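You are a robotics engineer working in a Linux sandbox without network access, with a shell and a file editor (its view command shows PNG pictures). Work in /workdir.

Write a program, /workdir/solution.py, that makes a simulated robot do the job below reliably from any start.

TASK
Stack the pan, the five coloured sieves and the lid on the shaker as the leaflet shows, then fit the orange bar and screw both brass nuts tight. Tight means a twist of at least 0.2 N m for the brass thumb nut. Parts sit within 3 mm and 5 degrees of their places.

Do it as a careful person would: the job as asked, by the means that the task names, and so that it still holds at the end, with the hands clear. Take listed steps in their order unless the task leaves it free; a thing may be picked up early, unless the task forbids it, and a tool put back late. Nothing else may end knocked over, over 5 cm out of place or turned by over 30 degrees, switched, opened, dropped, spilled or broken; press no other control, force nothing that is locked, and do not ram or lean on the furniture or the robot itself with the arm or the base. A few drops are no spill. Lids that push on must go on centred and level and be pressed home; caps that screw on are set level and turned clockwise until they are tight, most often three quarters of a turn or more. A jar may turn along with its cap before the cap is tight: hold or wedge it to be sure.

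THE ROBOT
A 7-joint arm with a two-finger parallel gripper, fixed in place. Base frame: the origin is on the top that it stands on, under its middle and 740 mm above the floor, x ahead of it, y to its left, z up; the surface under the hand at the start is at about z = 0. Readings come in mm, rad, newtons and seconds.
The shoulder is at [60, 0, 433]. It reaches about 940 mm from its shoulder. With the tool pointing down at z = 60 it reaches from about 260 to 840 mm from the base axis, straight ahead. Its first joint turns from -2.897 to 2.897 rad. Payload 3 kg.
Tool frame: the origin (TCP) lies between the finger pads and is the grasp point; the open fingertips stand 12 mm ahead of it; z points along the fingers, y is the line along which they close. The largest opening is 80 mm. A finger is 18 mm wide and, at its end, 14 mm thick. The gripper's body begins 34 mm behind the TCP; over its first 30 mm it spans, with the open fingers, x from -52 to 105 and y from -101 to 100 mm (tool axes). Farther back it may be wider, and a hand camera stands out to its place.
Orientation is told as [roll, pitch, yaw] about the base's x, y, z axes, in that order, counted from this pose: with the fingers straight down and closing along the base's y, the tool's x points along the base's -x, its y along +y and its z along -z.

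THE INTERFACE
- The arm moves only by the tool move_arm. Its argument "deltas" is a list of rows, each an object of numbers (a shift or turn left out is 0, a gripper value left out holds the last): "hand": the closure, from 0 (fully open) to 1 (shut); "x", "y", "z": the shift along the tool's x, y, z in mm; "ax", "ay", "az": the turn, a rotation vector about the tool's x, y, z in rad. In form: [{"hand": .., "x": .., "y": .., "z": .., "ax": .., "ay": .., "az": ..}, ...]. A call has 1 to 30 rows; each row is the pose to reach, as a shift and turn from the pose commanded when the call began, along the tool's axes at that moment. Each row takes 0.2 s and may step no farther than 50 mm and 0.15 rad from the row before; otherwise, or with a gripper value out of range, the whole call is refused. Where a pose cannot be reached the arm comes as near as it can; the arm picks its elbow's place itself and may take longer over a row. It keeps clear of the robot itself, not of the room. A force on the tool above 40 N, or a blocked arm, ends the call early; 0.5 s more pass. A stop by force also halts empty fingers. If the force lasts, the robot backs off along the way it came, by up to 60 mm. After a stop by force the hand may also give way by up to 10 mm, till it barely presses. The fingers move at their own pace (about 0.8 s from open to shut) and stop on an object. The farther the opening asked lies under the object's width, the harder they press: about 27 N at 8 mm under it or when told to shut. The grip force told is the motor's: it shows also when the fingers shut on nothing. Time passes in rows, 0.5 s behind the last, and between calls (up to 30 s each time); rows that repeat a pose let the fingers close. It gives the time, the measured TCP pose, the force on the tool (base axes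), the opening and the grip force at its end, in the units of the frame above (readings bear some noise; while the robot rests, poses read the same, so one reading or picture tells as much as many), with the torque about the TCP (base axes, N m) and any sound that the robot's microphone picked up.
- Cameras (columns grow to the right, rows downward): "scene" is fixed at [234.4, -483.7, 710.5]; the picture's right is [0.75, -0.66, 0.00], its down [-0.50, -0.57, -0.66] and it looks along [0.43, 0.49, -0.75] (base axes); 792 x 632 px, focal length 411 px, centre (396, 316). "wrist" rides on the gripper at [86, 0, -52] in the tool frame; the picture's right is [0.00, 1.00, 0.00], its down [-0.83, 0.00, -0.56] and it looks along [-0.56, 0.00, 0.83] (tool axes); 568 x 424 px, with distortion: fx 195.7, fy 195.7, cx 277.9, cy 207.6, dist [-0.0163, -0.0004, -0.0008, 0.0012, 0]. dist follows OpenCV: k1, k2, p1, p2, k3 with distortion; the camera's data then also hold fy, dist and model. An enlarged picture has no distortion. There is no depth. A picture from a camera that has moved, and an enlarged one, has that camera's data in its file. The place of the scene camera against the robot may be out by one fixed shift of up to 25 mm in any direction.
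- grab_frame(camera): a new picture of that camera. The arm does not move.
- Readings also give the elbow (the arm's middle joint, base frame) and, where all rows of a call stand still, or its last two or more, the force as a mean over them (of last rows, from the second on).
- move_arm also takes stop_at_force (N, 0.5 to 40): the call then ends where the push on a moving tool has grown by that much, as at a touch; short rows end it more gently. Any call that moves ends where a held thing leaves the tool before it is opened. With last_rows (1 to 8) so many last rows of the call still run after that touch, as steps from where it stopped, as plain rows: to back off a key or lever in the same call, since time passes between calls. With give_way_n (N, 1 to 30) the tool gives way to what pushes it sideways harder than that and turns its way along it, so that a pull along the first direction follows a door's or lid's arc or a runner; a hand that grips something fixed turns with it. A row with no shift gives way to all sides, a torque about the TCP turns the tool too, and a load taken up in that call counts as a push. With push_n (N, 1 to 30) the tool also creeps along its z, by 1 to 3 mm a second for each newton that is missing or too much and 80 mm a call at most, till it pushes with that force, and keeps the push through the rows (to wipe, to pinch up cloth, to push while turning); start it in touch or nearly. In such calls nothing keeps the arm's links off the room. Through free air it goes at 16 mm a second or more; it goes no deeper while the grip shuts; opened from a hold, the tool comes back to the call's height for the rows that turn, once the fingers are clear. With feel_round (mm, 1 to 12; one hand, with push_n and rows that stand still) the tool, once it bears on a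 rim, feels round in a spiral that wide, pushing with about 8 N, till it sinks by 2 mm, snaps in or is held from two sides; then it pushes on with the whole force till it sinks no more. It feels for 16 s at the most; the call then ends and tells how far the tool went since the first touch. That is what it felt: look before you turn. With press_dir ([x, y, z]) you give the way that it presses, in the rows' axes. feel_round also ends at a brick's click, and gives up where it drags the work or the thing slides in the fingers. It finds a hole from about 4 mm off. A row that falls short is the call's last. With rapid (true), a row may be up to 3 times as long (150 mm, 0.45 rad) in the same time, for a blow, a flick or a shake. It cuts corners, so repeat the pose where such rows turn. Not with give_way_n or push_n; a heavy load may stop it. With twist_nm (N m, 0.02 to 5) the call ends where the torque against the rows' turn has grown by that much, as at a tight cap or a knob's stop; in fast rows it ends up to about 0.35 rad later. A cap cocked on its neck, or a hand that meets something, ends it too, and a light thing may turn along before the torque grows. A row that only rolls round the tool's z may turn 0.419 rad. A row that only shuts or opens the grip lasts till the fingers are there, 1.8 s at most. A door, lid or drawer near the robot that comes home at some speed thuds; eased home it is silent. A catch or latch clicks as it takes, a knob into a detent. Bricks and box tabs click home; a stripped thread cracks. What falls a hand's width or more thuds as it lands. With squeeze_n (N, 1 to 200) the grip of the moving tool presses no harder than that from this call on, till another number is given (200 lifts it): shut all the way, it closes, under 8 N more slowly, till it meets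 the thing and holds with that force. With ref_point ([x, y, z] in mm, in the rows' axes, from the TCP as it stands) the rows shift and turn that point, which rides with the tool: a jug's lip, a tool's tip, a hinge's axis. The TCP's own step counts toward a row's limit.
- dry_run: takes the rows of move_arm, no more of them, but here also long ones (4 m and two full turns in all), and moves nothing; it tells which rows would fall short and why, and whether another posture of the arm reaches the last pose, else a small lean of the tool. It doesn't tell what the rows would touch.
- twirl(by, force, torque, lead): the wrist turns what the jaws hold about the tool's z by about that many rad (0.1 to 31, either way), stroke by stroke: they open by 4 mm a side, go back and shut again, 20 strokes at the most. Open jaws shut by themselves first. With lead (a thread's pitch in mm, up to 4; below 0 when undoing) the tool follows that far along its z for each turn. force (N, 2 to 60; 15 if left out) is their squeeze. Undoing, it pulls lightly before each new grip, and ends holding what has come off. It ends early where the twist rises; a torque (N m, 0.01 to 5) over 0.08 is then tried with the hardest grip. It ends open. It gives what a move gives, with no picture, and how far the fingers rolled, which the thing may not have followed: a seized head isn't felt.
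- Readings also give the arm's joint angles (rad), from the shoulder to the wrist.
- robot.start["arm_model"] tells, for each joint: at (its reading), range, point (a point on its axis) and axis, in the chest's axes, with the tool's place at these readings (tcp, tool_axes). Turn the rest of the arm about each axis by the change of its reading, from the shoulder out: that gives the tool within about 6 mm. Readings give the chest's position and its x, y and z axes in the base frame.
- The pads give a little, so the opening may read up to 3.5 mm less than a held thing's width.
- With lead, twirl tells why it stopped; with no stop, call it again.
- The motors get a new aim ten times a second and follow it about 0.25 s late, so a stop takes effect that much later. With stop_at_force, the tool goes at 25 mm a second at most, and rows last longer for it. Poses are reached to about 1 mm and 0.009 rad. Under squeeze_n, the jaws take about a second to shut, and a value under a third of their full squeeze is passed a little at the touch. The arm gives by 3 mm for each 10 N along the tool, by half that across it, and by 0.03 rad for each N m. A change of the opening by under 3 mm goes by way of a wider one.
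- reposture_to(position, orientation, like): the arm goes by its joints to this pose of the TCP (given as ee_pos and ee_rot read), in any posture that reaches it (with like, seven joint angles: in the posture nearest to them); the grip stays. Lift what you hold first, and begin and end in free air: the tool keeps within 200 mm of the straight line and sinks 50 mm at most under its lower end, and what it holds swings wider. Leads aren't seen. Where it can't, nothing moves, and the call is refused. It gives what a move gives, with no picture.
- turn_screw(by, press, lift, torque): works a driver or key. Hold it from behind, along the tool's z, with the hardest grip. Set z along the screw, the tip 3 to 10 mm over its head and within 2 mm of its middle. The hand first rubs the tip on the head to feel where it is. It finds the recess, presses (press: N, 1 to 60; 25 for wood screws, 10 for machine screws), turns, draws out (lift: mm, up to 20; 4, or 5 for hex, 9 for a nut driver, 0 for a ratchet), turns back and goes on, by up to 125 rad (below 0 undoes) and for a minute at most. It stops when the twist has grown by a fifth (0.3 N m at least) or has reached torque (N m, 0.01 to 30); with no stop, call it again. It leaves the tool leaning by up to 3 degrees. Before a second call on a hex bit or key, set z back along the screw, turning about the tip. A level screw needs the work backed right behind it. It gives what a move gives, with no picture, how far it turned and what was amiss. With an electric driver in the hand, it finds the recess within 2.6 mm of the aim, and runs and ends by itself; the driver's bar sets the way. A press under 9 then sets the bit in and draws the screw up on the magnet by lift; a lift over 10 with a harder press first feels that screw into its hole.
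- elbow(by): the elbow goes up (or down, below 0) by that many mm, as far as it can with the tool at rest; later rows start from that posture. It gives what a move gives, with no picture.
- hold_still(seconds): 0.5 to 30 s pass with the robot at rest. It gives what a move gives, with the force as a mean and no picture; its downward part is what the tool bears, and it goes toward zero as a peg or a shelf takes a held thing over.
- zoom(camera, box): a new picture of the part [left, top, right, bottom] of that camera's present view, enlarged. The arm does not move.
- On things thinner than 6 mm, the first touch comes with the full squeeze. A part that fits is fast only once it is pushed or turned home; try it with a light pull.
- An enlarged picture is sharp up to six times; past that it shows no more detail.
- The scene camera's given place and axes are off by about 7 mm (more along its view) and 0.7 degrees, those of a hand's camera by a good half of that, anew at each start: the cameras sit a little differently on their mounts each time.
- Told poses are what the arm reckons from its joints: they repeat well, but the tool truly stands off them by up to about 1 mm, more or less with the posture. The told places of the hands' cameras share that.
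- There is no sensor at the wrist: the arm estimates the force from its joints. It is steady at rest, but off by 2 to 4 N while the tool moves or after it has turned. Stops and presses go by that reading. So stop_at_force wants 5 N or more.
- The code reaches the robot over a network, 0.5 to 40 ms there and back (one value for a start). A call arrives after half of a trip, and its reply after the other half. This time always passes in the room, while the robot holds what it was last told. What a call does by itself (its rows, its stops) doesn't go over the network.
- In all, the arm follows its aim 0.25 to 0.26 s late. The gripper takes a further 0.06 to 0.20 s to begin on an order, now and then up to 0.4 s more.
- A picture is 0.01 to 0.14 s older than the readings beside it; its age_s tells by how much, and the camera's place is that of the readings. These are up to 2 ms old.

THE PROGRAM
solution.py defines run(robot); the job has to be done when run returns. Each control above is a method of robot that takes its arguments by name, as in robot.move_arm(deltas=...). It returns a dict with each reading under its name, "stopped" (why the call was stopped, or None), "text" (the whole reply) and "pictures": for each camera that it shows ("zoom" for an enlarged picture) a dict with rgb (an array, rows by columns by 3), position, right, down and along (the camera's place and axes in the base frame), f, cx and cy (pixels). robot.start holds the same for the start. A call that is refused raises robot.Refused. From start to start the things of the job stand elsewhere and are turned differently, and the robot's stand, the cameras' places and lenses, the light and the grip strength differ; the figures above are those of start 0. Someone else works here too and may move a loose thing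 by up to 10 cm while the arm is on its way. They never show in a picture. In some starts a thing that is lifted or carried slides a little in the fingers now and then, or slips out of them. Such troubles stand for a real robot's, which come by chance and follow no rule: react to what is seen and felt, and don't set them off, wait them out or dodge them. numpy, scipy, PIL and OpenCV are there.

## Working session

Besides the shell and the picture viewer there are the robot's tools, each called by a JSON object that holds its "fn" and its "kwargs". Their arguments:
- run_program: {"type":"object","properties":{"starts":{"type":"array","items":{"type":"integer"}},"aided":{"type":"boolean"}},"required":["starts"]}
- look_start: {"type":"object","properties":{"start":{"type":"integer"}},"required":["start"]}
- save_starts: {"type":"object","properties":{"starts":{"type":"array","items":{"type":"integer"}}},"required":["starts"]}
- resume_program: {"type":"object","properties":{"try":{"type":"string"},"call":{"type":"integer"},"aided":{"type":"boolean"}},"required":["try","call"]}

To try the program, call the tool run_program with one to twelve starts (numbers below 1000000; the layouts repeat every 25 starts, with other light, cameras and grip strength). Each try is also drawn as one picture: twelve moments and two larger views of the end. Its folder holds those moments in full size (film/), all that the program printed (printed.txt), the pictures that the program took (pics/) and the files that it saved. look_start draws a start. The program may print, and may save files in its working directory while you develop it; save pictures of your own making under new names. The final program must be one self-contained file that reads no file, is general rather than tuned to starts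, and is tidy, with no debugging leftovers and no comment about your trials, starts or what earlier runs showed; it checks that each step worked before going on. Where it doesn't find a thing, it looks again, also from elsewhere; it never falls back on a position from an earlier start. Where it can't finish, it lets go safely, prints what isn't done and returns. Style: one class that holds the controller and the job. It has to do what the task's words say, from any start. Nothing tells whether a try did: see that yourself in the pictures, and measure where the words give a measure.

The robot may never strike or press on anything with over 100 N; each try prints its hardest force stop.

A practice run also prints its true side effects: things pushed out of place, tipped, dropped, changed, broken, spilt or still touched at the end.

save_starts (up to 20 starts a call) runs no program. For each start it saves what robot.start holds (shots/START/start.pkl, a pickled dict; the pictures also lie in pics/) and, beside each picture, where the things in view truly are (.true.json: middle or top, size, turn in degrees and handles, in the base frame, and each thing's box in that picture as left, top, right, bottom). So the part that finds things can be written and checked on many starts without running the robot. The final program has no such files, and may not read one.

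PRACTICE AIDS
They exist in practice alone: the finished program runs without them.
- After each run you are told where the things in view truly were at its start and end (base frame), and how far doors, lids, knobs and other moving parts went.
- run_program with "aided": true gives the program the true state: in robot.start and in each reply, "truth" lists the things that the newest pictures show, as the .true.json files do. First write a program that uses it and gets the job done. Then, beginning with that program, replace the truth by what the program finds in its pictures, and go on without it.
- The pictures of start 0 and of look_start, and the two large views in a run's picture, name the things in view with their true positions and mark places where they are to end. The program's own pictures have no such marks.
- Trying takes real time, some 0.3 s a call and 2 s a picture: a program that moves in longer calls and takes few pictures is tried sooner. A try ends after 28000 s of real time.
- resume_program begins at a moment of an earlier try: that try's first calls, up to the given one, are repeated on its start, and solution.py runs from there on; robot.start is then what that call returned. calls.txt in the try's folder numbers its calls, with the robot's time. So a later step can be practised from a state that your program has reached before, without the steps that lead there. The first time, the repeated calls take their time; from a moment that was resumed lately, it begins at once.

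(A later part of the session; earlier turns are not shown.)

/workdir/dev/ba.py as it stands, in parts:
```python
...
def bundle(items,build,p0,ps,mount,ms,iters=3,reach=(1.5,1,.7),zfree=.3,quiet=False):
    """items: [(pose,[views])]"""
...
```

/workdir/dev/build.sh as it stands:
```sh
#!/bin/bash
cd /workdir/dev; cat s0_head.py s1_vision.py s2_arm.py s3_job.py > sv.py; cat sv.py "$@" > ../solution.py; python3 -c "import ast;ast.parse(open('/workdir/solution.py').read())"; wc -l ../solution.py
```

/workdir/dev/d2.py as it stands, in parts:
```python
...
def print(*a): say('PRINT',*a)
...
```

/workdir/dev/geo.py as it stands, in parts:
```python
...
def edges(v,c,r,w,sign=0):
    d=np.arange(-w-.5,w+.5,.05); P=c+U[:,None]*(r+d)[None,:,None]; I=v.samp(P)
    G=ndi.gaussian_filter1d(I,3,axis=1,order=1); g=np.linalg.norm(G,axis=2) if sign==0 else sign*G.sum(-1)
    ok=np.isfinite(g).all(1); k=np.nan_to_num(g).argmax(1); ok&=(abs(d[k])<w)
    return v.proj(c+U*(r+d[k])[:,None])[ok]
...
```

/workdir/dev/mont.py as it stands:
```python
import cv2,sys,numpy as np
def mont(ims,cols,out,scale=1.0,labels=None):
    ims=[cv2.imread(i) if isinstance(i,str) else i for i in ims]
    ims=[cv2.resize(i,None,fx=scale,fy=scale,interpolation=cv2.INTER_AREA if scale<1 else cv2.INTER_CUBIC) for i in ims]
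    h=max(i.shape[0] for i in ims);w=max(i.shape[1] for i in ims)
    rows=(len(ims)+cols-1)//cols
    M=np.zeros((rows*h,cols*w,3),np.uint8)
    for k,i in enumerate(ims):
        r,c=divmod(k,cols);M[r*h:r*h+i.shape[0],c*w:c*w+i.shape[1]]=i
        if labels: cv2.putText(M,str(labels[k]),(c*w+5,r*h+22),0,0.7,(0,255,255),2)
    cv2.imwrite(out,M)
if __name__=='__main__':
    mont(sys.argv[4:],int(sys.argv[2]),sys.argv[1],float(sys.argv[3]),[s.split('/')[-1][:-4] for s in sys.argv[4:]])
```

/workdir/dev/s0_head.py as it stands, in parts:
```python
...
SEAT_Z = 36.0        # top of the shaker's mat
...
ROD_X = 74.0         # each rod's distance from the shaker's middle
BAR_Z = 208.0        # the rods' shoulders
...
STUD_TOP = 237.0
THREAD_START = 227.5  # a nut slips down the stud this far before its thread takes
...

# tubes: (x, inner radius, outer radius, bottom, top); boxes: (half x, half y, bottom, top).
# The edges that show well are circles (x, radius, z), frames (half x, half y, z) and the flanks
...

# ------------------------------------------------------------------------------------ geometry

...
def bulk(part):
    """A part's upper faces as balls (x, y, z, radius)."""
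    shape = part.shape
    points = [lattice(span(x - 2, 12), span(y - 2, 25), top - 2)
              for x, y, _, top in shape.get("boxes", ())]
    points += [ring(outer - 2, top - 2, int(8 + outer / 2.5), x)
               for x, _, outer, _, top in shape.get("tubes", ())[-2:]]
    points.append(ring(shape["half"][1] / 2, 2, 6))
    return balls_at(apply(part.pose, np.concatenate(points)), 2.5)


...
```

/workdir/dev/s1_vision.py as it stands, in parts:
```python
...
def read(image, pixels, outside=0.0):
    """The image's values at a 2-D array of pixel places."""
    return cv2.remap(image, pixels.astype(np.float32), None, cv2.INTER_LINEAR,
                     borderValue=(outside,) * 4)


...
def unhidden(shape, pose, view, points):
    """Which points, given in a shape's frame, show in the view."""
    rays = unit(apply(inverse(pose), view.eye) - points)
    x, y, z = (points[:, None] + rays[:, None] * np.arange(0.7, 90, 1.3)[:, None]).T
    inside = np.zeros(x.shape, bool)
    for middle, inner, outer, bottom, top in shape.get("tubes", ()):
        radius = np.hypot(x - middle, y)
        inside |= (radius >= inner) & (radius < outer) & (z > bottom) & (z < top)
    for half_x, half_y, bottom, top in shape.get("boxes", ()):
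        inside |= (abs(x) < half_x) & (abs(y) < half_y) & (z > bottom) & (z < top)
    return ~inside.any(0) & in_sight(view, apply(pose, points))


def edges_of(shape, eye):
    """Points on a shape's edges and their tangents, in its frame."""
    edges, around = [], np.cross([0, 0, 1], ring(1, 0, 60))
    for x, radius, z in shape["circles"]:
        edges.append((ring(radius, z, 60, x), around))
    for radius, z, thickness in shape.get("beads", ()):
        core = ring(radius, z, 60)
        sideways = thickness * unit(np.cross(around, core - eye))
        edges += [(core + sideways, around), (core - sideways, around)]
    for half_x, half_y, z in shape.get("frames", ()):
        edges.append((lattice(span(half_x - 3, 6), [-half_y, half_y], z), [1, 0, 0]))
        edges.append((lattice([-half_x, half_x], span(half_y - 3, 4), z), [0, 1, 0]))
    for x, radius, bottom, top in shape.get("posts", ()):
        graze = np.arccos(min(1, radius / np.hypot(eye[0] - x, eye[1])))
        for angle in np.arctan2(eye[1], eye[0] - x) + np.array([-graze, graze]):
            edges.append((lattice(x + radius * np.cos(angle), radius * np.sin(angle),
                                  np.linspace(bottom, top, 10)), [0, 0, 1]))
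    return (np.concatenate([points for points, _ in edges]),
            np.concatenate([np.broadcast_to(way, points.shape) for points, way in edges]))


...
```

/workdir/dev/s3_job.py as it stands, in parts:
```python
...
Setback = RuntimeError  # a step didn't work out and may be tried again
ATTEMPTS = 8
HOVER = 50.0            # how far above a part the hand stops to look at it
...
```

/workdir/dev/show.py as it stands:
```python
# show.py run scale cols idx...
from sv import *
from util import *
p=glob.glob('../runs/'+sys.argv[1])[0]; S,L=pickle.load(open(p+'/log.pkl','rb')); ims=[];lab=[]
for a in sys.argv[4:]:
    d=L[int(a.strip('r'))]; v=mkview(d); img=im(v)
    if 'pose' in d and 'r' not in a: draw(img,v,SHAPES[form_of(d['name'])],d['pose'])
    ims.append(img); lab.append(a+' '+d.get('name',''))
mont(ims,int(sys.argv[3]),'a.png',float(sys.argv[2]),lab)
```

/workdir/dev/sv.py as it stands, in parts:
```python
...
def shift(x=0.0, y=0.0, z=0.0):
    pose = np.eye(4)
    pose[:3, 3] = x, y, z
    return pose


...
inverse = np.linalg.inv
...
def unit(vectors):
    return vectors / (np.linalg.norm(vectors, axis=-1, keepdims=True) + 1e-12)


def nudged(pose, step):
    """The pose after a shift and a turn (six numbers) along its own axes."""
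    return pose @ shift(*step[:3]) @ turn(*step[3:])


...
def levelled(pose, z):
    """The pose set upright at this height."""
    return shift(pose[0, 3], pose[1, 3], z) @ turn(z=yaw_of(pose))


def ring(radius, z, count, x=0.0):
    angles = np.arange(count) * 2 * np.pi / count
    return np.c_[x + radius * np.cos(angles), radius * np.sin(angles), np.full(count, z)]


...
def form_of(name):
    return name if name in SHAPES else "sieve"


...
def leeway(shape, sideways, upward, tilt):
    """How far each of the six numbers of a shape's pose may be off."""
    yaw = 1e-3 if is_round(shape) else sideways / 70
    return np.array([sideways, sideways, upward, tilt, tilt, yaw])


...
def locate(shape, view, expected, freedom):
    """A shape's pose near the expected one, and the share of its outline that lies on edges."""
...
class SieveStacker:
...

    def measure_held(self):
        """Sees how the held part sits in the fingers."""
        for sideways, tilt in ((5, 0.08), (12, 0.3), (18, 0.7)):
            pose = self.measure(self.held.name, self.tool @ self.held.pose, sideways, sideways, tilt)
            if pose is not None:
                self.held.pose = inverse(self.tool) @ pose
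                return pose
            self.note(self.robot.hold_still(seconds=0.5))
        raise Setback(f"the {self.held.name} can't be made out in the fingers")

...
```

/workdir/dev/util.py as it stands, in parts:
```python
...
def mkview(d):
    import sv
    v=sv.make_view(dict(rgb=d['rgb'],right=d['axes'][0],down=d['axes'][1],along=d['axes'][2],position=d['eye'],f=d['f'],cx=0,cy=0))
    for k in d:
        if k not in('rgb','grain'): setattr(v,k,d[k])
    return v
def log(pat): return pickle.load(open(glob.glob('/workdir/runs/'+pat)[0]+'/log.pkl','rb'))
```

View /workdir/dev/a.png

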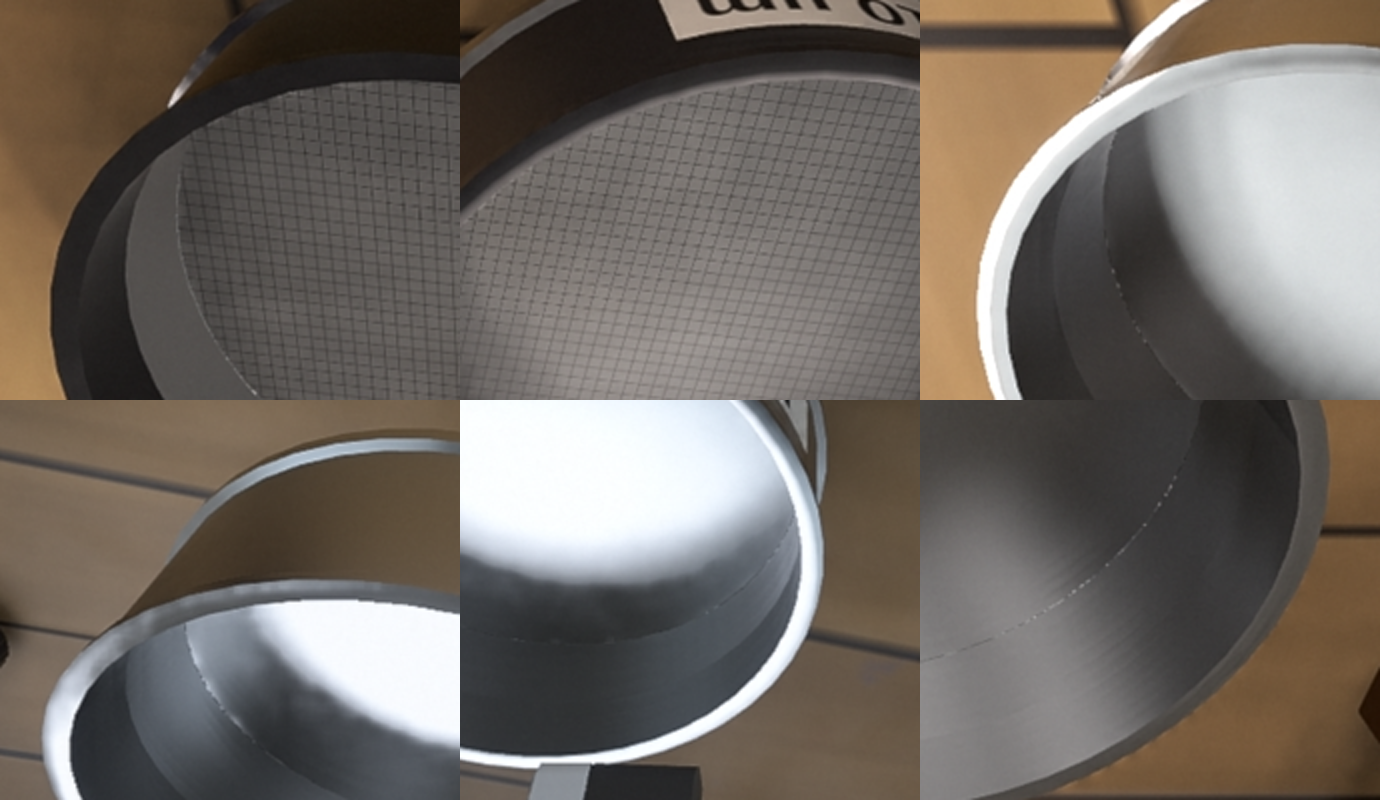

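```bash
cd /workdir/dev; python3 - <<'E'
s=open('s0_head.py').read()
a=s.index('# tubes: (x, inner'); b=s.index('# ------------------------------------------------------------------------------------ geometry')
s=s[:a]+'''# The solid: tubes (inner radius, outer radius, bottom, top) and boxes (half x, half y, top).
# Its clear edges: circles (x, radius, z), beads (radius, z, half thickness), frames (half x,
# half y, z) and the flanks of posts (x, radius, bottom, top); face is the height of the clearest.
# paint: circles along which its colour shows. grips: where the fingertips go (x, y, z); there the
# part is width thick and the fingers open to gape. overlap: how far it sinks into its seat.
SHAPES = {
    "sieve": dict(
        half=(39, 39), height=30, face=30,
        tubes=[(0, 34, 0, 1), (36, 38.8, 6, 7.8), (36.5, 37.7, 1, 29)],
        circles=[(0, 39.15, 7.9), (0, 37.85, 8.27), (0, 36.3, 14.6)], beads=[(37.5, 29.55, 1.07)],
        paint=[(0, 36.2, 20), (0, 36.2, 25), (0, 37.5, 30)],
        grips=[(0, 37, 15), (0, -37, 15)], width=3, gape=22, overlap=6),
    "lid": dict(
        half=(39, 39), height=27, face=9,
        tubes=[(0, 34, 0, 6), (0, 38.5, 6, 8.6), (0, 11.5, 9, 26.5)],
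        circles=[(0, 38.7, 8.7), (0, 11.7, 26.7), (0, 11.9, 8.85)],
        paint=[(0, 6, 27), (0, 12, 18)],
        grips=[(0, 0, 12)], width=23.5, gape=40, overlap=6),
    "nut": dict(
        half=(13.5, 13.5), height=14, face=14,
        tubes=[(4.3, 7.8, 0, 4), (4.3, 12.3, 4, 14)],
        circles=[(0, 4.14, 14), (0, 12.44, 14), (0, 13.1, 4.7)],
        paint=[(0, 8.5, 14), (0, 13, 7), (0, 13, 11)],
        grips=[(0, 0, 2.5)], width=25.5, gape=37, overlap=STUD_TOP - THREAD_START),
    "bar": dict(
        half=(90, 12), height=12, face=12,
        boxes=[(90, 12, 12)], frames=[(90, 12, 0), (90, 12, 12)],
        circles=[(x, 4.65, 12) for x in (-ROD_X, ROD_X)],
        paint=[(x, 7, 12) for x in (-50, 0, 50)],
        grips=[(x, 0, 2.5) for x in (0, -30, 30, -58, 58, -80, 80)],
        width=24, gape=35, overlap=STUD_TOP - BAR_Z),
    "shaker": dict(
        boxes=[(87, 46, SEAT_Z)], tubes=[(36, 40.8, SEAT_Z, 43)],
        frames=[(87, 46, 36.8)], circles=[(0, 40.9, 43.1), (0, 35.85, 43.1)],
        posts=[(x, radius, bottom, top) for x in (-ROD_X, ROD_X)
               for radius, bottom, top in ((6.9, 120, 200), (3.97, 220, 234))]),
}

'''+s[b:]
s=s.replace("for x, y, _, top in shape.get(\"boxes\", ())","for x, y, top in shape.get(\"boxes\", ())").replace('''int(8 + outer / 2.5), x)
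               for x, _, outer, _, top in''','''int(8 + outer / 2.5))
               for _, outer, _, top in''')
open('s0_head.py','w').write(s)
s=open('s1_vision.py').read()
s=s.replace('''    inside = np.zeros(x.shape, bool)
    for middle, inner, outer, bottom, top in shape.get("tubes", ()):
        radius = np.hypot(x - middle, y)
''','''    radius, inside = np.hypot(x, y), np.zeros(x.shape, bool)
    for inner, outer, bottom, top in shape.get("tubes", ()):
''').replace('''half_x, half_y, bottom, top in shape.get("boxes", ()):
        inside |= (abs(x) < half_x) & (abs(y) < half_y) & (z > bottom)''','''half_x, half_y, top in shape.get("boxes", ()):
        inside |= (abs(x) < half_x) & (abs(y) < half_y) & (z > 0)''').replace("np.arange(0.7, 90, 1.3)","np.arange(0.7, 90, 1.1)")
open('s1_vision.py','w').write(s)
E
sed -i 's/^ATTEMPTS = 8/ATTEMPTS = 4/' s3_job.py; ./build.sh d2.py
```

```text
1269 ../solution.py
```

{"fn": "run_program", "kwargs": {"starts": [1]}}

```text
start 1: the program ran to its end; ended at 450 s after 362 calls; force stops 0; side effects: none; picture: runs/018_start1/film.png
truly, at the start (base frame, mm): sieve pan middle [745.0, 299.0, 15.0], turned 146.0 degrees; blue sieve middle [270.0, 64.0, 15.0], turned -22.0 degrees; green sieve middle [601.0, 167.0, 15.0], turned 74.0 degrees; yellow sieve middle [465.0, 68.0, 15.0], turned -18.0 degrees; red sieve middle [284.0, 285.0, 15.0], turned -4.0 degrees; black sieve middle [148.0, 306.0, 15.0], turned 172.0 degrees; sieve lid middle [618.0, 329.0, 14.0], turned 59.0 degrees; clamp bar middle [453.0, 366.0, 6.0], turned -15.0 degrees; brass thumb nut middle [742.0, 96.0, 7.0], turned 76.0 degrees; brass thumb nut middle [613.0, 78.0, 7.0], turned -135.0 degrees; sieve leaflet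 middle [464.0, 540.0, 133.0], turned -4.0 degrees
truly, at the end (base frame, mm): sieve pan middle [460.0, 205.0, 51.0], turned -138.0 degrees; blue sieve middle [460.0, 204.0, 75.0], turned -141.0 degrees; green sieve middle [460.0, 205.0, 99.0], turned 88.0 degrees; yellow sieve middle [460.0, 204.0, 123.0], turned -19.0 degrees; red sieve middle [460.0, 204.0, 147.0], turned -34.0 degrees; black sieve middle [461.0, 204.0, 171.0], turned 95.0 degrees; sieve lid middle [461.0, 204.0, 194.0], turned 73.0 degrees; clamp bar middle [461.0, 205.0, 214.0], turned 0.0 degrees; brass thumb nut middle [742.0, 96.0, 7.0], turned 76.0 degrees; brass thumb nut middle [613.0, 78.0, 7.0], turned -135.0 degrees; sieve leaflet middle [464.0, 540.0, 133.0], turned -4.0 degrees
```

```bash
cd /workdir/runs; grep -v 'route' 018*/out.txt | sed 's/measure_held/mh/' | cut -c1-150
```

```text
  21.6 FIT pan
  25.8  survey 13.7s bar(-7.4,162.2,0.0) nut(281.7,-108.0,0.0) blue(-190.4,-139.4,0.0) nut(152.5,-126.0,0.0) lid(157.4,125.7,0.0) red(-176.2,81.4,0.0)
  25.8  plan plan_grasp 0.2s ('12.1', '(247.5,86.2,77.0|z -0.000,0.000,-1.0|x -75)', '(247.5,86.2,27.0|z -0.000,0.000,-1.0|x -75)', '[ 0.42  1.03 -0. 
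  39.9   meas 11 pick_up pan q0.70 (284.9,93.7,-0.8|z -0.000,-0.000,1.0|x 0) d [ 1.7 -2.1 -0.8]
  45.6   meas 12 mh/pick_up pan q0.70 (284.9,93.7,48.9|z 0.005,0.008,1.0|x -0) d [ 0.3  0.2 -0.8]
  45.6  plan plan_delivery 0.5s ('10.0', '(0.1,-162.2,93.5|z -0.010,0.004,-1.0|x 0)', '(0.1,-37.2,63.5|z -0.010,0.004,-1.0|x 0)', '[-0.21  0.48  0.17 
  50.4   meas 13 mh pan q0.68 (-0.0,-124.7,66.3|z 0.018,-0.003,1.0|x 75) d [-0.   0.2  0.7]
  52.2   meas 14 mh/lower_onto pan q0.74 (-1.4,-0.2,67.7|z 0.019,-0.005,1.0|x 76) d [-0.1 -0.1  0.1]
  55.2   meas 15 mh/lower_onto pan q0.74 (-0.1,0.2,45.6|z 0.009,0.001,1.0|x 75) d [ 0.   0.2 -0.1]
  57.3   meas 16 mh/lower_onto pan q0.70 (0.6,0.0,36.1|z -0.001,0.004,1.0|x 75) d [-0.1 -0.2  0.2]
  59.8   meas 17  pan q0.79 (0.4,0.1,35.6|z 0.002,0.003,1.0|x 75) d [ 0.2 -0.4 -0.4]
  61.6 FIT blue
  61.6  plan plan_grasp 0.5s ('19.4', '(-158.3,-120.9,77.0|z 0.000,-0.000,-1.0|x 120)', '(-158.3,-120.9,27.0|z 0.000,-0.000,-1.0|x 120)', '[ 0.15  0.5
  70.9   meas 18 pick_up blue q0.74 (-191.5,-139.7,-0.6|z -0.000,0.001,1.0|x 0) d [-1.1 -0.3 -0.6]
  76.5   meas 19 mh/pick_up blue q0.75 (-191.3,-140.0,48.6|z -0.001,-0.003,1.0|x 0) d [ 0.2 -0.2 -1. ]
  76.5  plan plan_delivery 0.4s ('7.9', '(0.3,-162.3,118.4|z -0.005,0.000,-1.0|x 0)', '(0.3,-37.3,88.4|z -0.005,0.000,-1.0|x 0)', '[-0.02  0.37  0.07 
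  83.4   meas 20 mh blue q0.72 (-0.1,-125.0,89.9|z -0.004,0.003,1.0|x -120) d [-0.   0.1 -0.1]
  85.2   meas 21 mh/lower_onto blue q0.74 (0.7,-0.3,90.5|z -0.002,0.001,1.0|x -120) d [0.1 0.1 0.1]
  88.2   meas 22 mh/lower_onto blue q0.78 (-0.4,-0.3,70.6|z 0.014,0.004,1.0|x -120) d [0.2 0.1 0.9]
  91.2   meas 23 mh/lower_onto blue q0.75 (-0.3,0.2,70.5|z -0.004,-0.004,1.0|x -120) d [ 0.   0.  -0.1]
  94.5   meas 24 mh/lower_onto blue q0.77 (-0.2,0.0,70.5|z 0.003,-0.004,1.0|x -120) d [-0.   0.1  0. ]
  99.6   meas 25 mh/lower_onto blue q0.75 (-0.7,-0.2,60.1|z 0.004,-0.005,1.0|x -120) d [-0.1 -0.1  0. ]
 102.2   meas 26  blue q0.77 (-0.8,-0.2,59.2|z 0.001,0.002,1.0|x -120) d [ 0.6 -0.5 -0.8]
 103.9 FIT green
 103.9  plan plan_grasp 0.2s ('8.0', '(130.9,-72.4,77.0|z -0.000,0.000,-1.0|x -15)', '(130.9,-72.4,27.0|z -0.000,0.000,-1.0|x -15)', '[ 0.    0.71  0.
 108.5   meas 27 pick_up green q0.82 (141.0,-38.3,-0.6|z -0.000,-0.001,1.0|x -0) d [ 0.5 -1.6 -0.6]
 113.9   meas 28 mh/pick_up green q0.71 (140.5,-38.8,49.3|z 0.010,-0.002,1.0|x 0) d [ 0.4 -0.1 -0.3]
 113.9  plan plan_delivery 0.2s ('4.0', '(-0.4,-162.1,141.2|z 0.008,-0.002,-1.0|x 0)', '(-0.4,-37.1,111.2|z 0.008,-0.002,-1.0|x 0)', '[ 0.12  0.29 -0.
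 117.5   meas 29 mh green q0.73 (-0.2,-125.3,113.9|z 0.003,0.005,1.0|x 15) d [ 0.  -0.1 -0. ]
 119.5   meas 30 mh/lower_onto green q0.72 (0.2,0.9,113.6|z -0.022,-0.000,1.0|x 15) d [-0.   0.4 -1. ]
 122.4   meas 31 mh/lower_onto green q0.71 (0.2,-0.9,95.1|z 0.017,-0.007,1.0|x 15) d [-0.  -0.4  1. ]
 125.4   meas 32 mh/lower_onto green q0.74 (0.1,-0.4,92.9|z -0.015,0.001,1.0|x 15) d [-0.1  0.2 -0.9]
 128.4   meas 33 mh/lower_onto green q0.72 (0.2,0.2,94.0|z -0.009,-0.005,1.0|x 15) d [ 0.1  0.1 -0. ]
 130.6   meas 34 mh/lower_onto green q0.71 (0.0,-0.2,85.0|z 0.017,-0.005,1.0|x 15) d [-0.1 -0.3  0.9]
 133.2   meas 35  green q0.77 (-0.6,0.6,83.2|z 0.002,0.000,1.0|x 15) d [-0.4  0.8 -0.8]
 134.8 FIT yellow
 134.8  plan plan_grasp 0.1s ('4.3', '(4.7,-173.1,77.0|z -0.000,-0.000,-1.0|x 0)', '(4.7,-173.1,27.0|z -0.000,-0.000,-1.0|x 0)', '[ 0.08  0.52  0.    
 137.6   meas 36 pick_up yellow q0.79 (4.5,-136.6,-0.6|z -0.001,0.001,1.0|x 0) d [-0.2 -0.5 -0.6]
 143.1   meas 37 mh/pick_up yellow q0.72 (5.0,-136.1,49.2|z -0.006,0.008,1.0|x 0) d [ 1.   0.2 -0.8]
 143.1  plan plan_delivery 0.1s ('3.1', '(-0.7,-162.3,166.2|z -0.006,-0.001,-1.0|x -0)', '(-0.7,-37.3,136.2|z -0.006,-0.001,-1.0|x -0)', '[ 0.16  0.2 
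 144.9   meas 38 mh yellow q0.76 (0.0,-125.2,137.9|z 0.002,0.004,1.0|x -0) d [-0.  -0.1 -0. ]
 146.9   meas 39 mh/lower_onto yellow q0.80 (-0.1,-0.3,138.6|z 0.017,-0.000,1.0|x -0) d [-0.1 -0.2  0.7]
 149.9   meas 40 mh/lower_onto yellow q0.72 (0.7,-0.1,117.6|z 0.004,0.002,1.0|x -0) d [ 0. -0.  0.]
 152.9   meas 41 mh/lower_onto yellow q0.75 (0.5,0.4,118.3|z 0.005,-0.004,1.0|x -0) d [-0.  0.  0.]
 156.0   meas 42 mh/lower_onto yellow q0.74 (-0.5,0.4,116.8|z -0.014,0.006,1.0|x 0) d [ 0.   0.3 -0.9]
 160.9   meas 43 mh/lower_onto yellow q0.74 (0.1,0.4,107.7|z 0.004,0.002,1.0|x 0) d [ 0.  -0.1  0. ]
 163.3   meas 44  yellow q0.77 (0.1,0.3,107.5|z -0.001,0.003,1.0|x 0) d [ 0.1  0.3 -0.5]
 165.2 FIT red
 165.2  plan plan_grasp 0.1s ('4.9', '(-157.7,49.3,77.0|z -0.000,-0.000,-1.0|x 30)', '(-157.7,49.3,27.0|z -0.000,-0.000,-1.0|x 30)', '[ 0.81  0.48 -0.
 176.9   posture off [ 0.  0.  0.  4. 12. 12.  0.] [-0.    0.   -0.04 -0.   -0.18  0.    0.14]
 176.9   meas 45 pick_up red q0.77 (-176.4,81.6,-0.5|z 0.000,0.000,1.0|x -0) d [-0.2  0.2 -0.5]
 182.7   meas 46 mh/pick_up red q0.76 (-176.2,81.2,49.1|z 0.007,0.008,1.0|x -0) d [ 0.4 -0.2 -0.1]
 182.7  plan plan_delivery 0.2s ('3.4', '(-0.6,-162.0,189.5|z 0.007,-0.001,-1.0|x 0)', '(-0.6,-37.0,159.5|z 0.007,-0.001,-1.0|x 0)', '[ 0.22  0.12 -0.
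 191.8   meas 47 mh red q0.76 (-0.3,-124.7,161.5|z 0.000,0.003,1.0|x -30) d [ 0.2 -0.   0.1]
 193.5   meas 48 mh/lower_onto red q0.74 (0.4,0.1,162.8|z 0.002,-0.001,1.0|x -30) d [-0.2 -0.1 -0.1]
 194.4   meas 49 mh/lower_onto red q0.78 (-0.1,-0.2,142.1|z -0.001,-0.001,1.0|x -30) d [0.2 0.1 0.1]
 196.4   meas 50 mh/lower_onto red q0.72 (0.2,-0.7,132.1|z 0.001,-0.001,1.0|x -30) d [-0.  -0.1  0. ]
 198.9   meas 51  red q0.75 (0.1,-0.2,131.5|z -0.001,0.002,1.0|x -30) d [ 0.2 -0.2 -0.5]
 200.5 FIT black
 200.5  plan plan_grasp 0.1s ('4.5', '(-276.2,92.2,77.0|z -0.000,-0.000,-1.0|x 75)', '(-276.2,92.2,27.0|z -0.000,-0.000,-1.0|x 75)', '[ 1.17  0.47 -0.
 206.6   meas 52 pick_up black q0.72 (-312.5,102.5,-0.9|z -0.000,-0.001,1.0|x -0) d [-0.5  0.7 -0.9]
 212.3   meas 53 mh/pick_up black q0.71 (-312.0,103.8,49.5|z -0.001,-0.002,1.0|x 0) d [ 0.4  1.5 -0.8]
 212.3  plan plan_delivery 0.2s ('3.2', '(-1.0,-162.3,213.7|z -0.004,0.006,-1.0|x -0)', '(-1.0,-37.3,183.7|z -0.004,0.006,-1.0|x -0)', '[ 0.19  0.04 -
 221.5   meas 54 mh black q0.74 (-0.2,-124.8,187.0|z 0.015,-0.002,1.0|x -75) d [0.1 0.1 0.8]
 223.2   meas 55 mh/lower_onto black q0.62 (0.3,0.4,185.8|z -0.011,-0.004,1.0|x -75) d [-0.2  0.  -0.9]
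 226.2   meas 56 mh/lower_onto black q0.70 (-1.3,0.3,166.9|z 0.014,-0.009,1.0|x -75) d [-0.1 -0.2  0.6]
 227.8   meas 57 mh/lower_onto black q0.64 (0.3,0.2,166.0|z -0.003,-0.000,1.0|x -75) d [-0.  -0.1 -0. ]
 229.9   meas 58 mh/lower_onto black q0.67 (0.4,-0.2,155.1|z -0.020,0.003,1.0|x -75) d [-0.1  0.2 -0.8]
 232.4   meas 59  black q0.68 (0.2,-0.4,155.1|z -0.002,0.001,1.0|x -75) d [ 0.5  0.1 -0.9]
 234.1 FIT lid
 234.1  plan plan_grasp 0.3s ('9.1', '(157.4,125.7,74.0|z -0.000,-0.000,-1.0|x 15)', '(157.4,125.7,24.0|z -0.000,-0.000,-1.0|x 15)', '[ 0.69  0.89 -0.
 240.6   posture off [ 0.  0. 11. 10.  3.  3.  1.] [-0.04 -0.01  0.05  0.   -0.06 -0.01  0.04]
 240.6   meas 60 pick_up lid q0.94 (158.4,124.4,-0.6|z 0.004,0.004,1.0|x -0) d [ 1.  -1.3 -0.6]
 246.3   meas 61 mh/pick_up lid q0.90 (157.5,125.3,48.8|z 0.021,0.000,1.0|x -0) d [-0.8  0.9 -1. ]
 246.3  plan plan_delivery 0.3s ('5.1', '(-0.3,-125.7,234.5|z 0.017,0.007,-1.0|x 30)', '(-0.3,-0.7,204.5|z 0.017,0.007,-1.0|x 30)', '[ 0.33 -0.02 -0.1
 252.3   meas 62 mh lid q0.74 (0.7,-124.7,209.9|z -0.007,0.011,1.0|x 15) d [ 0.4 -0.2  0.1]
 254.2   meas 63 mh/lower_onto lid q0.75 (-0.2,-0.6,210.4|z -0.008,0.013,1.0|x 15) d [-0.2 -0.3 -0.2]
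 257.1   meas 64 mh/lower_onto lid q0.83 (-0.4,0.1,190.3|z 0.008,0.001,1.0|x 15) d [0.  0.2 0.2]
 260.1   meas 65 mh/lower_onto lid q0.82 (-0.3,0.1,190.5|z 0.002,0.003,1.0|x 15) d [-0.2 -0.  -0. ]
 260.9   meas 66 mh/lower_onto lid q0.80 (-0.4,0.1,190.2|z 0.002,0.004,1.0|x 15) d [-0.  0.  0.]
 263.1   meas 67 mh/lower_onto lid q0.73 (0.3,0.3,180.0|z -0.006,0.002,1.0|x 15) d [ 0.2 -0.1 -0.1]
 265.5   meas 68  lid q0.91 (0.4,0.3,179.6|z 0.008,0.014,1.0|x 15) d [ 0.5  0.2 -0.4]
 267.4 FIT bar
 267.4  plan plan_grasp 0.8s ('43.6', '(21.6,154.5,65.7|z -0.144,0.038,-1.0|x 165)', '(21.6,154.5,15.7|z -0.144,0.038,-1.0|x 165)', '[ 0.81  0.75 -0.1
 278.4   meas 69 pick_up bar q1.00 (-7.2,161.1,-1.0|z 0.000,-0.000,1.0|x 165) d [-0.5  1.  -1. ]
 283.9   meas 70 mh/pick_up bar q0.99 (-7.8,160.7,49.1|z 0.006,-0.008,1.0|x 165) d [ 0.2 -0.1 -0.3]
 283.9  plan plan_delivery 0.1s ('3.7', '(30.0,-124.8,271.8|z -0.142,-0.003,-1.0|x 180)', '(30.0,0.2,224.8|z -0.142,-0.003,-1.0|x 180)', '[0.02 0.01 0
 292.0   meas 71 mh bar q0.97 (0.3,-124.5,255.2|z -0.007,-0.008,1.0|x -180) d [ 0.1 -0.1 -0.2]
 293.6   meas 72 mh/lower_onto bar q0.94 (0.2,0.5,254.2|z -0.001,-0.004,1.0|x -180) d [-0.  0. -0.]
 296.6   meas 73 mh/lower_onto bar q0.91 (0.9,0.5,241.2|z 0.001,-0.011,1.0|x -180) d [ 0.1 -0.1 -0. ]
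 299.5   meas 74 mh/lower_onto bar q0.95 (-0.4,-0.2,241.1|z -0.004,0.002,1.0|x -180) d [ 0.   0.1 -0.1]
 304.8   meas 75 mh/lower_onto bar q0.59 (-1.7,-0.6,207.6|z -0.020,0.025,1.0|x 180) d [ 1.7  0.4 -0.1]
 307.1   meas 76  bar q0.67 (-1.6,-0.4,205.6|z -0.053,0.015,1.0|x -180) d [ 1.6  0.4 -2.4]
 307.1 PRINT the bar doesn't sit in its place
 309.4 FIT bar
 347.3  survey 61.4s nut(281.8,-107.9,0.0) nut(152.6,-125.8,0.0) leaflet [  2. 307. 132.] clutter 993
 347.3 PRINT the bar is nowhere to be seen
 356.8 FIT bar
 394.5  survey 70.2s nut(282.3,-108.2,0.0) nut(153.0,-126.2,0.0) leaflet [  2. 307. 132.] clutter 968
 394.5 PRINT the bar is nowhere to be seen
 404.2 FIT bar
 441.2  survey 64.7s nut(282.1,-108.0,0.0) nut(152.8,-126.0,0.0) leaflet [  2. 307. 132.] clutter 985
 441.2 PRINT the bar is nowhere to be seen
 450.5 PRINT not done: bar
 450.5 END real 593 shaker [460.73 204.67] 0.2
```

```bash
cd /workdir/dev; python3 show.py '018*' 1 3 74 75 76 30 31 58; cat > t9.py <<'E'
from sv import *
import sv
from util import *
S,L=log(sys.argv[1]); rng=np.random.default_rng(1)
for i in map(int,sys.argv[2:]):
    d=L[i]; v=mkview(d); sh=SHAPES[form_of(d['name'])]; o=[]
    for k in range(6):
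        p,q=locate(sh,v,nudged(d['expected'],np.r_[rng.normal(size=3),0,0,0]),leeway(sh,*d['args'])); r=inverse(v.tool)@p; o.append(np.r_[r[:3,3],r[:2,2]*1e3,q])
    o=np.array(o); print(i,d['name'],o.mean(0),'sd',o.std(0))
E
python3 t9.py '018*' 28 29 30 31 32 33 34 54 55 56 58 75 76
```

```text
28 green [  0.15 -37.15  27.27  10.48   0.51   0.73] sd [0.04 0.06 0.29 6.03 1.2  0.01]
29 green [  0.21 -37.17  27.42   6.97   0.61   0.72] sd [0.02 0.09 0.4  7.95 0.76 0.01]
30 green [  0.07 -37.33  27.79   2.23   0.     0.73] sd [0.03 0.14 0.47 7.86 0.45 0.  ]
31 green [  0.15 -37.09  27.42   7.49  -1.22   0.72] sd [0.02 0.07 0.44 7.45 1.91 0.01]
32 green [  0.13 -37.13  27.7    2.75  -2.62   0.73] sd [0.03 0.07 0.46 7.29 1.63 0.02]
33 green [  0.11 -37.19  27.62   4.63  -0.72   0.72] sd [0.04 0.07 0.47 7.46 2.21 0.  ]
34 green [  0.14 -37.03  27.13  12.8   -0.43   0.72] sd [0.02 0.01 0.01 0.19 0.23 0.  ]
54 black [  0.8  -37.07  27.1   11.62  -0.28   0.74] sd [0.01 0.02 0.02 0.14 0.33 0.  ]
55 black [  0.83 -37.27  28.01  -5.55  -2.86   0.64] sd [0.01 0.02 0.02 0.07 0.51 0.01]
56 black [  0.54 -37.31  27.33  13.33   4.48   0.7 ] sd [0.01 0.01 0.01 0.28 0.43 0.  ]
58 black [  0.6  -37.33  27.97  -0.97   1.46   0.66] sd [0.04 0.14 0.42 6.51 0.67 0.01]
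75 bar [ 28.68  -0.39  21.73 164.13   2.85   0.58] sd [0.62 0.03 0.11 2.53 2.48 0.01]
76 bar [ 24.46  -0.55  53.24 197.77   4.28   0.68] sd [0.01 0.01 0.03 0.61 1.02 0.  ]
```

View /workdir/dev/a.png

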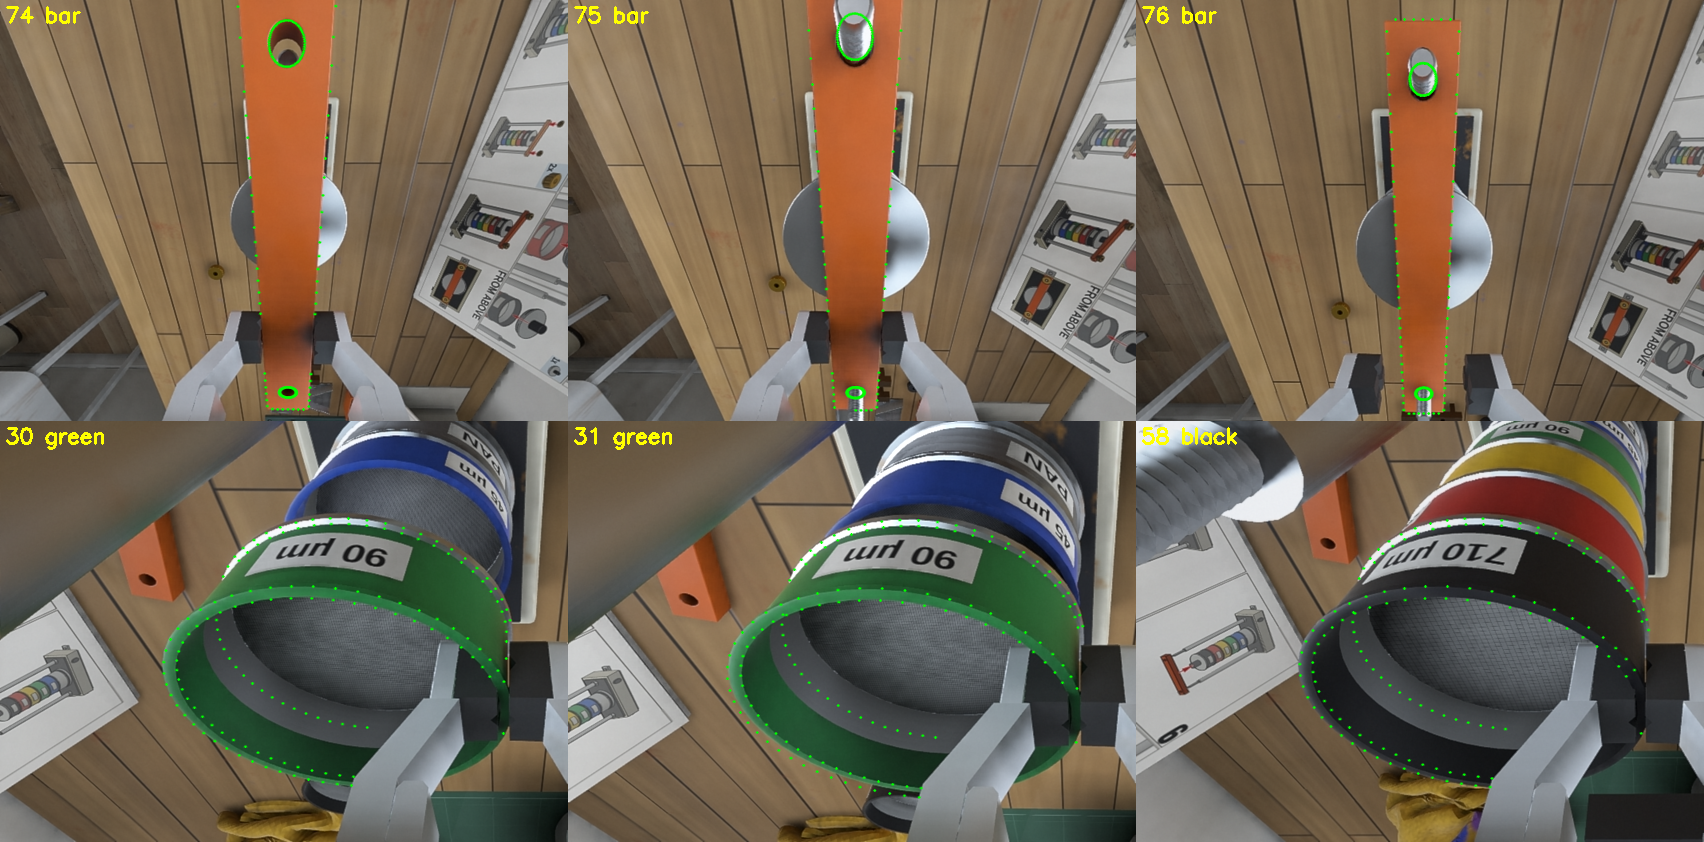

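```bash
cd /workdir/dev; python3 - <<'E'
s=open('s1_vision.py').read()
s=s.replace('''    for radius, z, thickness in shape.get("beads", ()):
        core = ring(radius, z, 60)
        sideways = thickness * unit(np.cross(around, core - eye))
        edges += [(core + sideways, around), (core - sideways, around)]
''','''    for radius, z, bulge in shape.get("beads", ()):
        core = ring(radius, z, 60)
        edges.append((core + bulge * unit(np.cross(around, eye - core)), around))
''')
open('s1_vision.py','w').write(s)
E
./build.sh; cat > tmp.py <<'E'
from ba import *
fix=[1e-4]*3+[1e-7]*3
sie=lambda p:dict(SHAPES['sieve'],beads=[p[:3],p[3:6]],circles=[(0,*p[6:8]),(0,*p[8:10]),(0,*p[10:12]),(0,*p[12:14])])
p0=[37.8,29.2,.8,36.9,29.4,-.6,39.15,7.9,37.85,8.27,36.2,20,33.3,1.1]
S,L=log('017*'); m=shift(-.33,-.28,-1.84)@L[11]['mount']; P=lambda i:levelled(L[i]['pose'],0)
bundle([(P(i),[mkview(d) for d in L[i:i+6]]) for i in(43,49)],sie,p0,[3]*14,m,[.5,.5,.01,.003,.003,.003],reach=(1,1,.7,.7),zfree=.05)
S,L=log('018*'); m=L[11]['mount']
I=[18,19,26,27,28,35,36,37,44,45,46,51]
bundle([(levelled(L[i]['pose'],L[i]['pose'][2,3]) ,[mkview(L[i])]) for i in I],sie,p0,[1]*14,m,fix,reach=(1,1,.7,.7),zfree=.3)
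E
python3 tmp.py
```

```text
1217 ../solution.py
p [38.9  29.56 -0.11 36.28 29.55 -0.05 39.21  7.91 37.97  8.5  36.27 19.85 33.7   0.37] mount [-0.04  0.24  0.    3.45  1.55  0.13] z [-0.01  0.01] inl [308 287 267  19 550 542] rms 0.52
p [38.74 29.32  0.13 36.2  29.34  0.08 39.28  7.64 37.98  8.15 36.25 19.74 32.93  1.51] mount [ 0.  0. -0.  0. -0. -0.] z [ -0.57  48.96  59.27  -0.59  49.02  83.22  -0.69  49.34 107.51  -0.55  48.73 131.61] inl [304 280 321  95 566 566] rms 0.27
```

```bash
cd /workdir/dev; python3 - <<'E'
s=open('s1_vision.py').read()
a=s.index('    for radius, z, bulge in'); b=s.index('    for half_x, half_y, z in shape.get("frames"')
s=s[:a]+s[b:]
s=s.replace('for x, radius, z in shape["circles"]:','for x, radius, z in shape["circles"] + shape.get("holes", []):')
open('s1_vision.py','w').write(s)
s=open('s0_head.py').read()
s=s.replace("circles=[(0, 39.15, 7.9), (0, 37.85, 8.27), (0, 36.3, 14.6)], beads=[(37.5, 29.55, 1.07)],","circles=[(0, 38.85, 29.45), (0, 36.2, 29.45), (0, 39.25, 7.8), (0, 38, 8.3),\n                 (0, 36.25, 19.8)],")
s=s.replace("paint=[(0, 36.2, 20), (0, 36.2, 25), (0, 37.5, 30)]","paint=[(0, 36.2, 22.5), (0, 36.2, 26.5), (0, 37.5, 30)]")
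s=s.replace("circles=[(0, 4.14, 14), (0, 12.44, 14), (0, 13.1, 4.7)],","circles=[(0, 12.44, 14), (0, 13.1, 4.7)], holes=[(0, 4.14, 14)],")
s=s.replace("circles=[(x, 4.65, 12) for x in","circles=[], holes=[(x, 4.65, 12) for x in")
s=s.replace("frames=[(87, 46, 36.8)], circles=[(0, 40.9, 43.1), (0, 35.85, 43.1)]","frames=[(87, 46, 37.4)], circles=[(0, 40.85, 43.7), (0, 35.8, 43.7)]")
s=s.replace("circles (x, radius, z), beads (radius, z, half thickness), frames (half x,\n# half y, z) and","circles and holes (x, radius, z), frames (half x, half y, z) and\n#")
open('s0_head.py','w').write(s)
E
./build.sh; cat > tmp.py <<'E'
from ba import *
fix=[1e-4]*3+[1e-7]*3
for pat,dz in(('017*',-1.84),('018*',-.6)):
    S,L=log(pat); m=shift(z=dz)@L[11]['mount']; V=[mkview(d) for d in L[1:5]]
    for z0 in (237,239,241):
        shk=lambda p:dict(SHAPES['shaker'],holes=[(x,p[0],p[1]) for x in(-74,74)])
        bundle([(S,V)],shk,[3,z0],[3,10],m,fix,zfree=.01,reach=(.8,.6,.5))
bar=lambda p:dict(SHAPES['bar'],frames=[(p[0],p[1],12)],holes=[(x*p[3],p[2],12) for x in(-1,1)])
bundle([(L[i]['pose'] if i>69 else levelled(L[i]['pose'],-.6),[mkview(L[i])]) for i in(69,)],bar,[90,12,4.65,74],[1]*4,L[11]['mount'],fix,zfree=.05)
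E
python3 tmp.py
```

```text
1215 ../solution.py
p [  3.   237.51] mount [-0.  0. -0. -0. -0.  0.] z [-0.] inl [235 235 186 175 235 189 202  13] rms 0.44
p [  3.   237.52] mount [-0.  0. -0. -0. -0.  0.] z [-0.] inl [235 235 185 174 235 189 202  13] rms 0.44
p [  2.9  241.43] mount [ 0.  0.  0. -0.  0.  0.] z [-0.] inl [235 235  65  15 234 189 203  13] rms 0.43
p [  3.   237.35] mount [ 0. -0. -0.  0.  0.  0.] z [0.] inl [236 234 192 193 236 197 185  14] rms 0.43
p [  3.   237.35] mount [ 0. -0. -0.  0.  0.  0.] z [0.] inl [236 234 191 191 236 197 186  14] rms 0.43
p [  3.31 240.97] mount [-0.  0.  0. -0. -0. -0.] z [0.] inl [236 234  42  17 236 197 184  12] rms 0.44
p [89.58 11.93  4.69 73.83] mount [-0.  0. -0. -0. -0. -0.] z [-0.6] inl [60 60 60 16] rms 0.38
```

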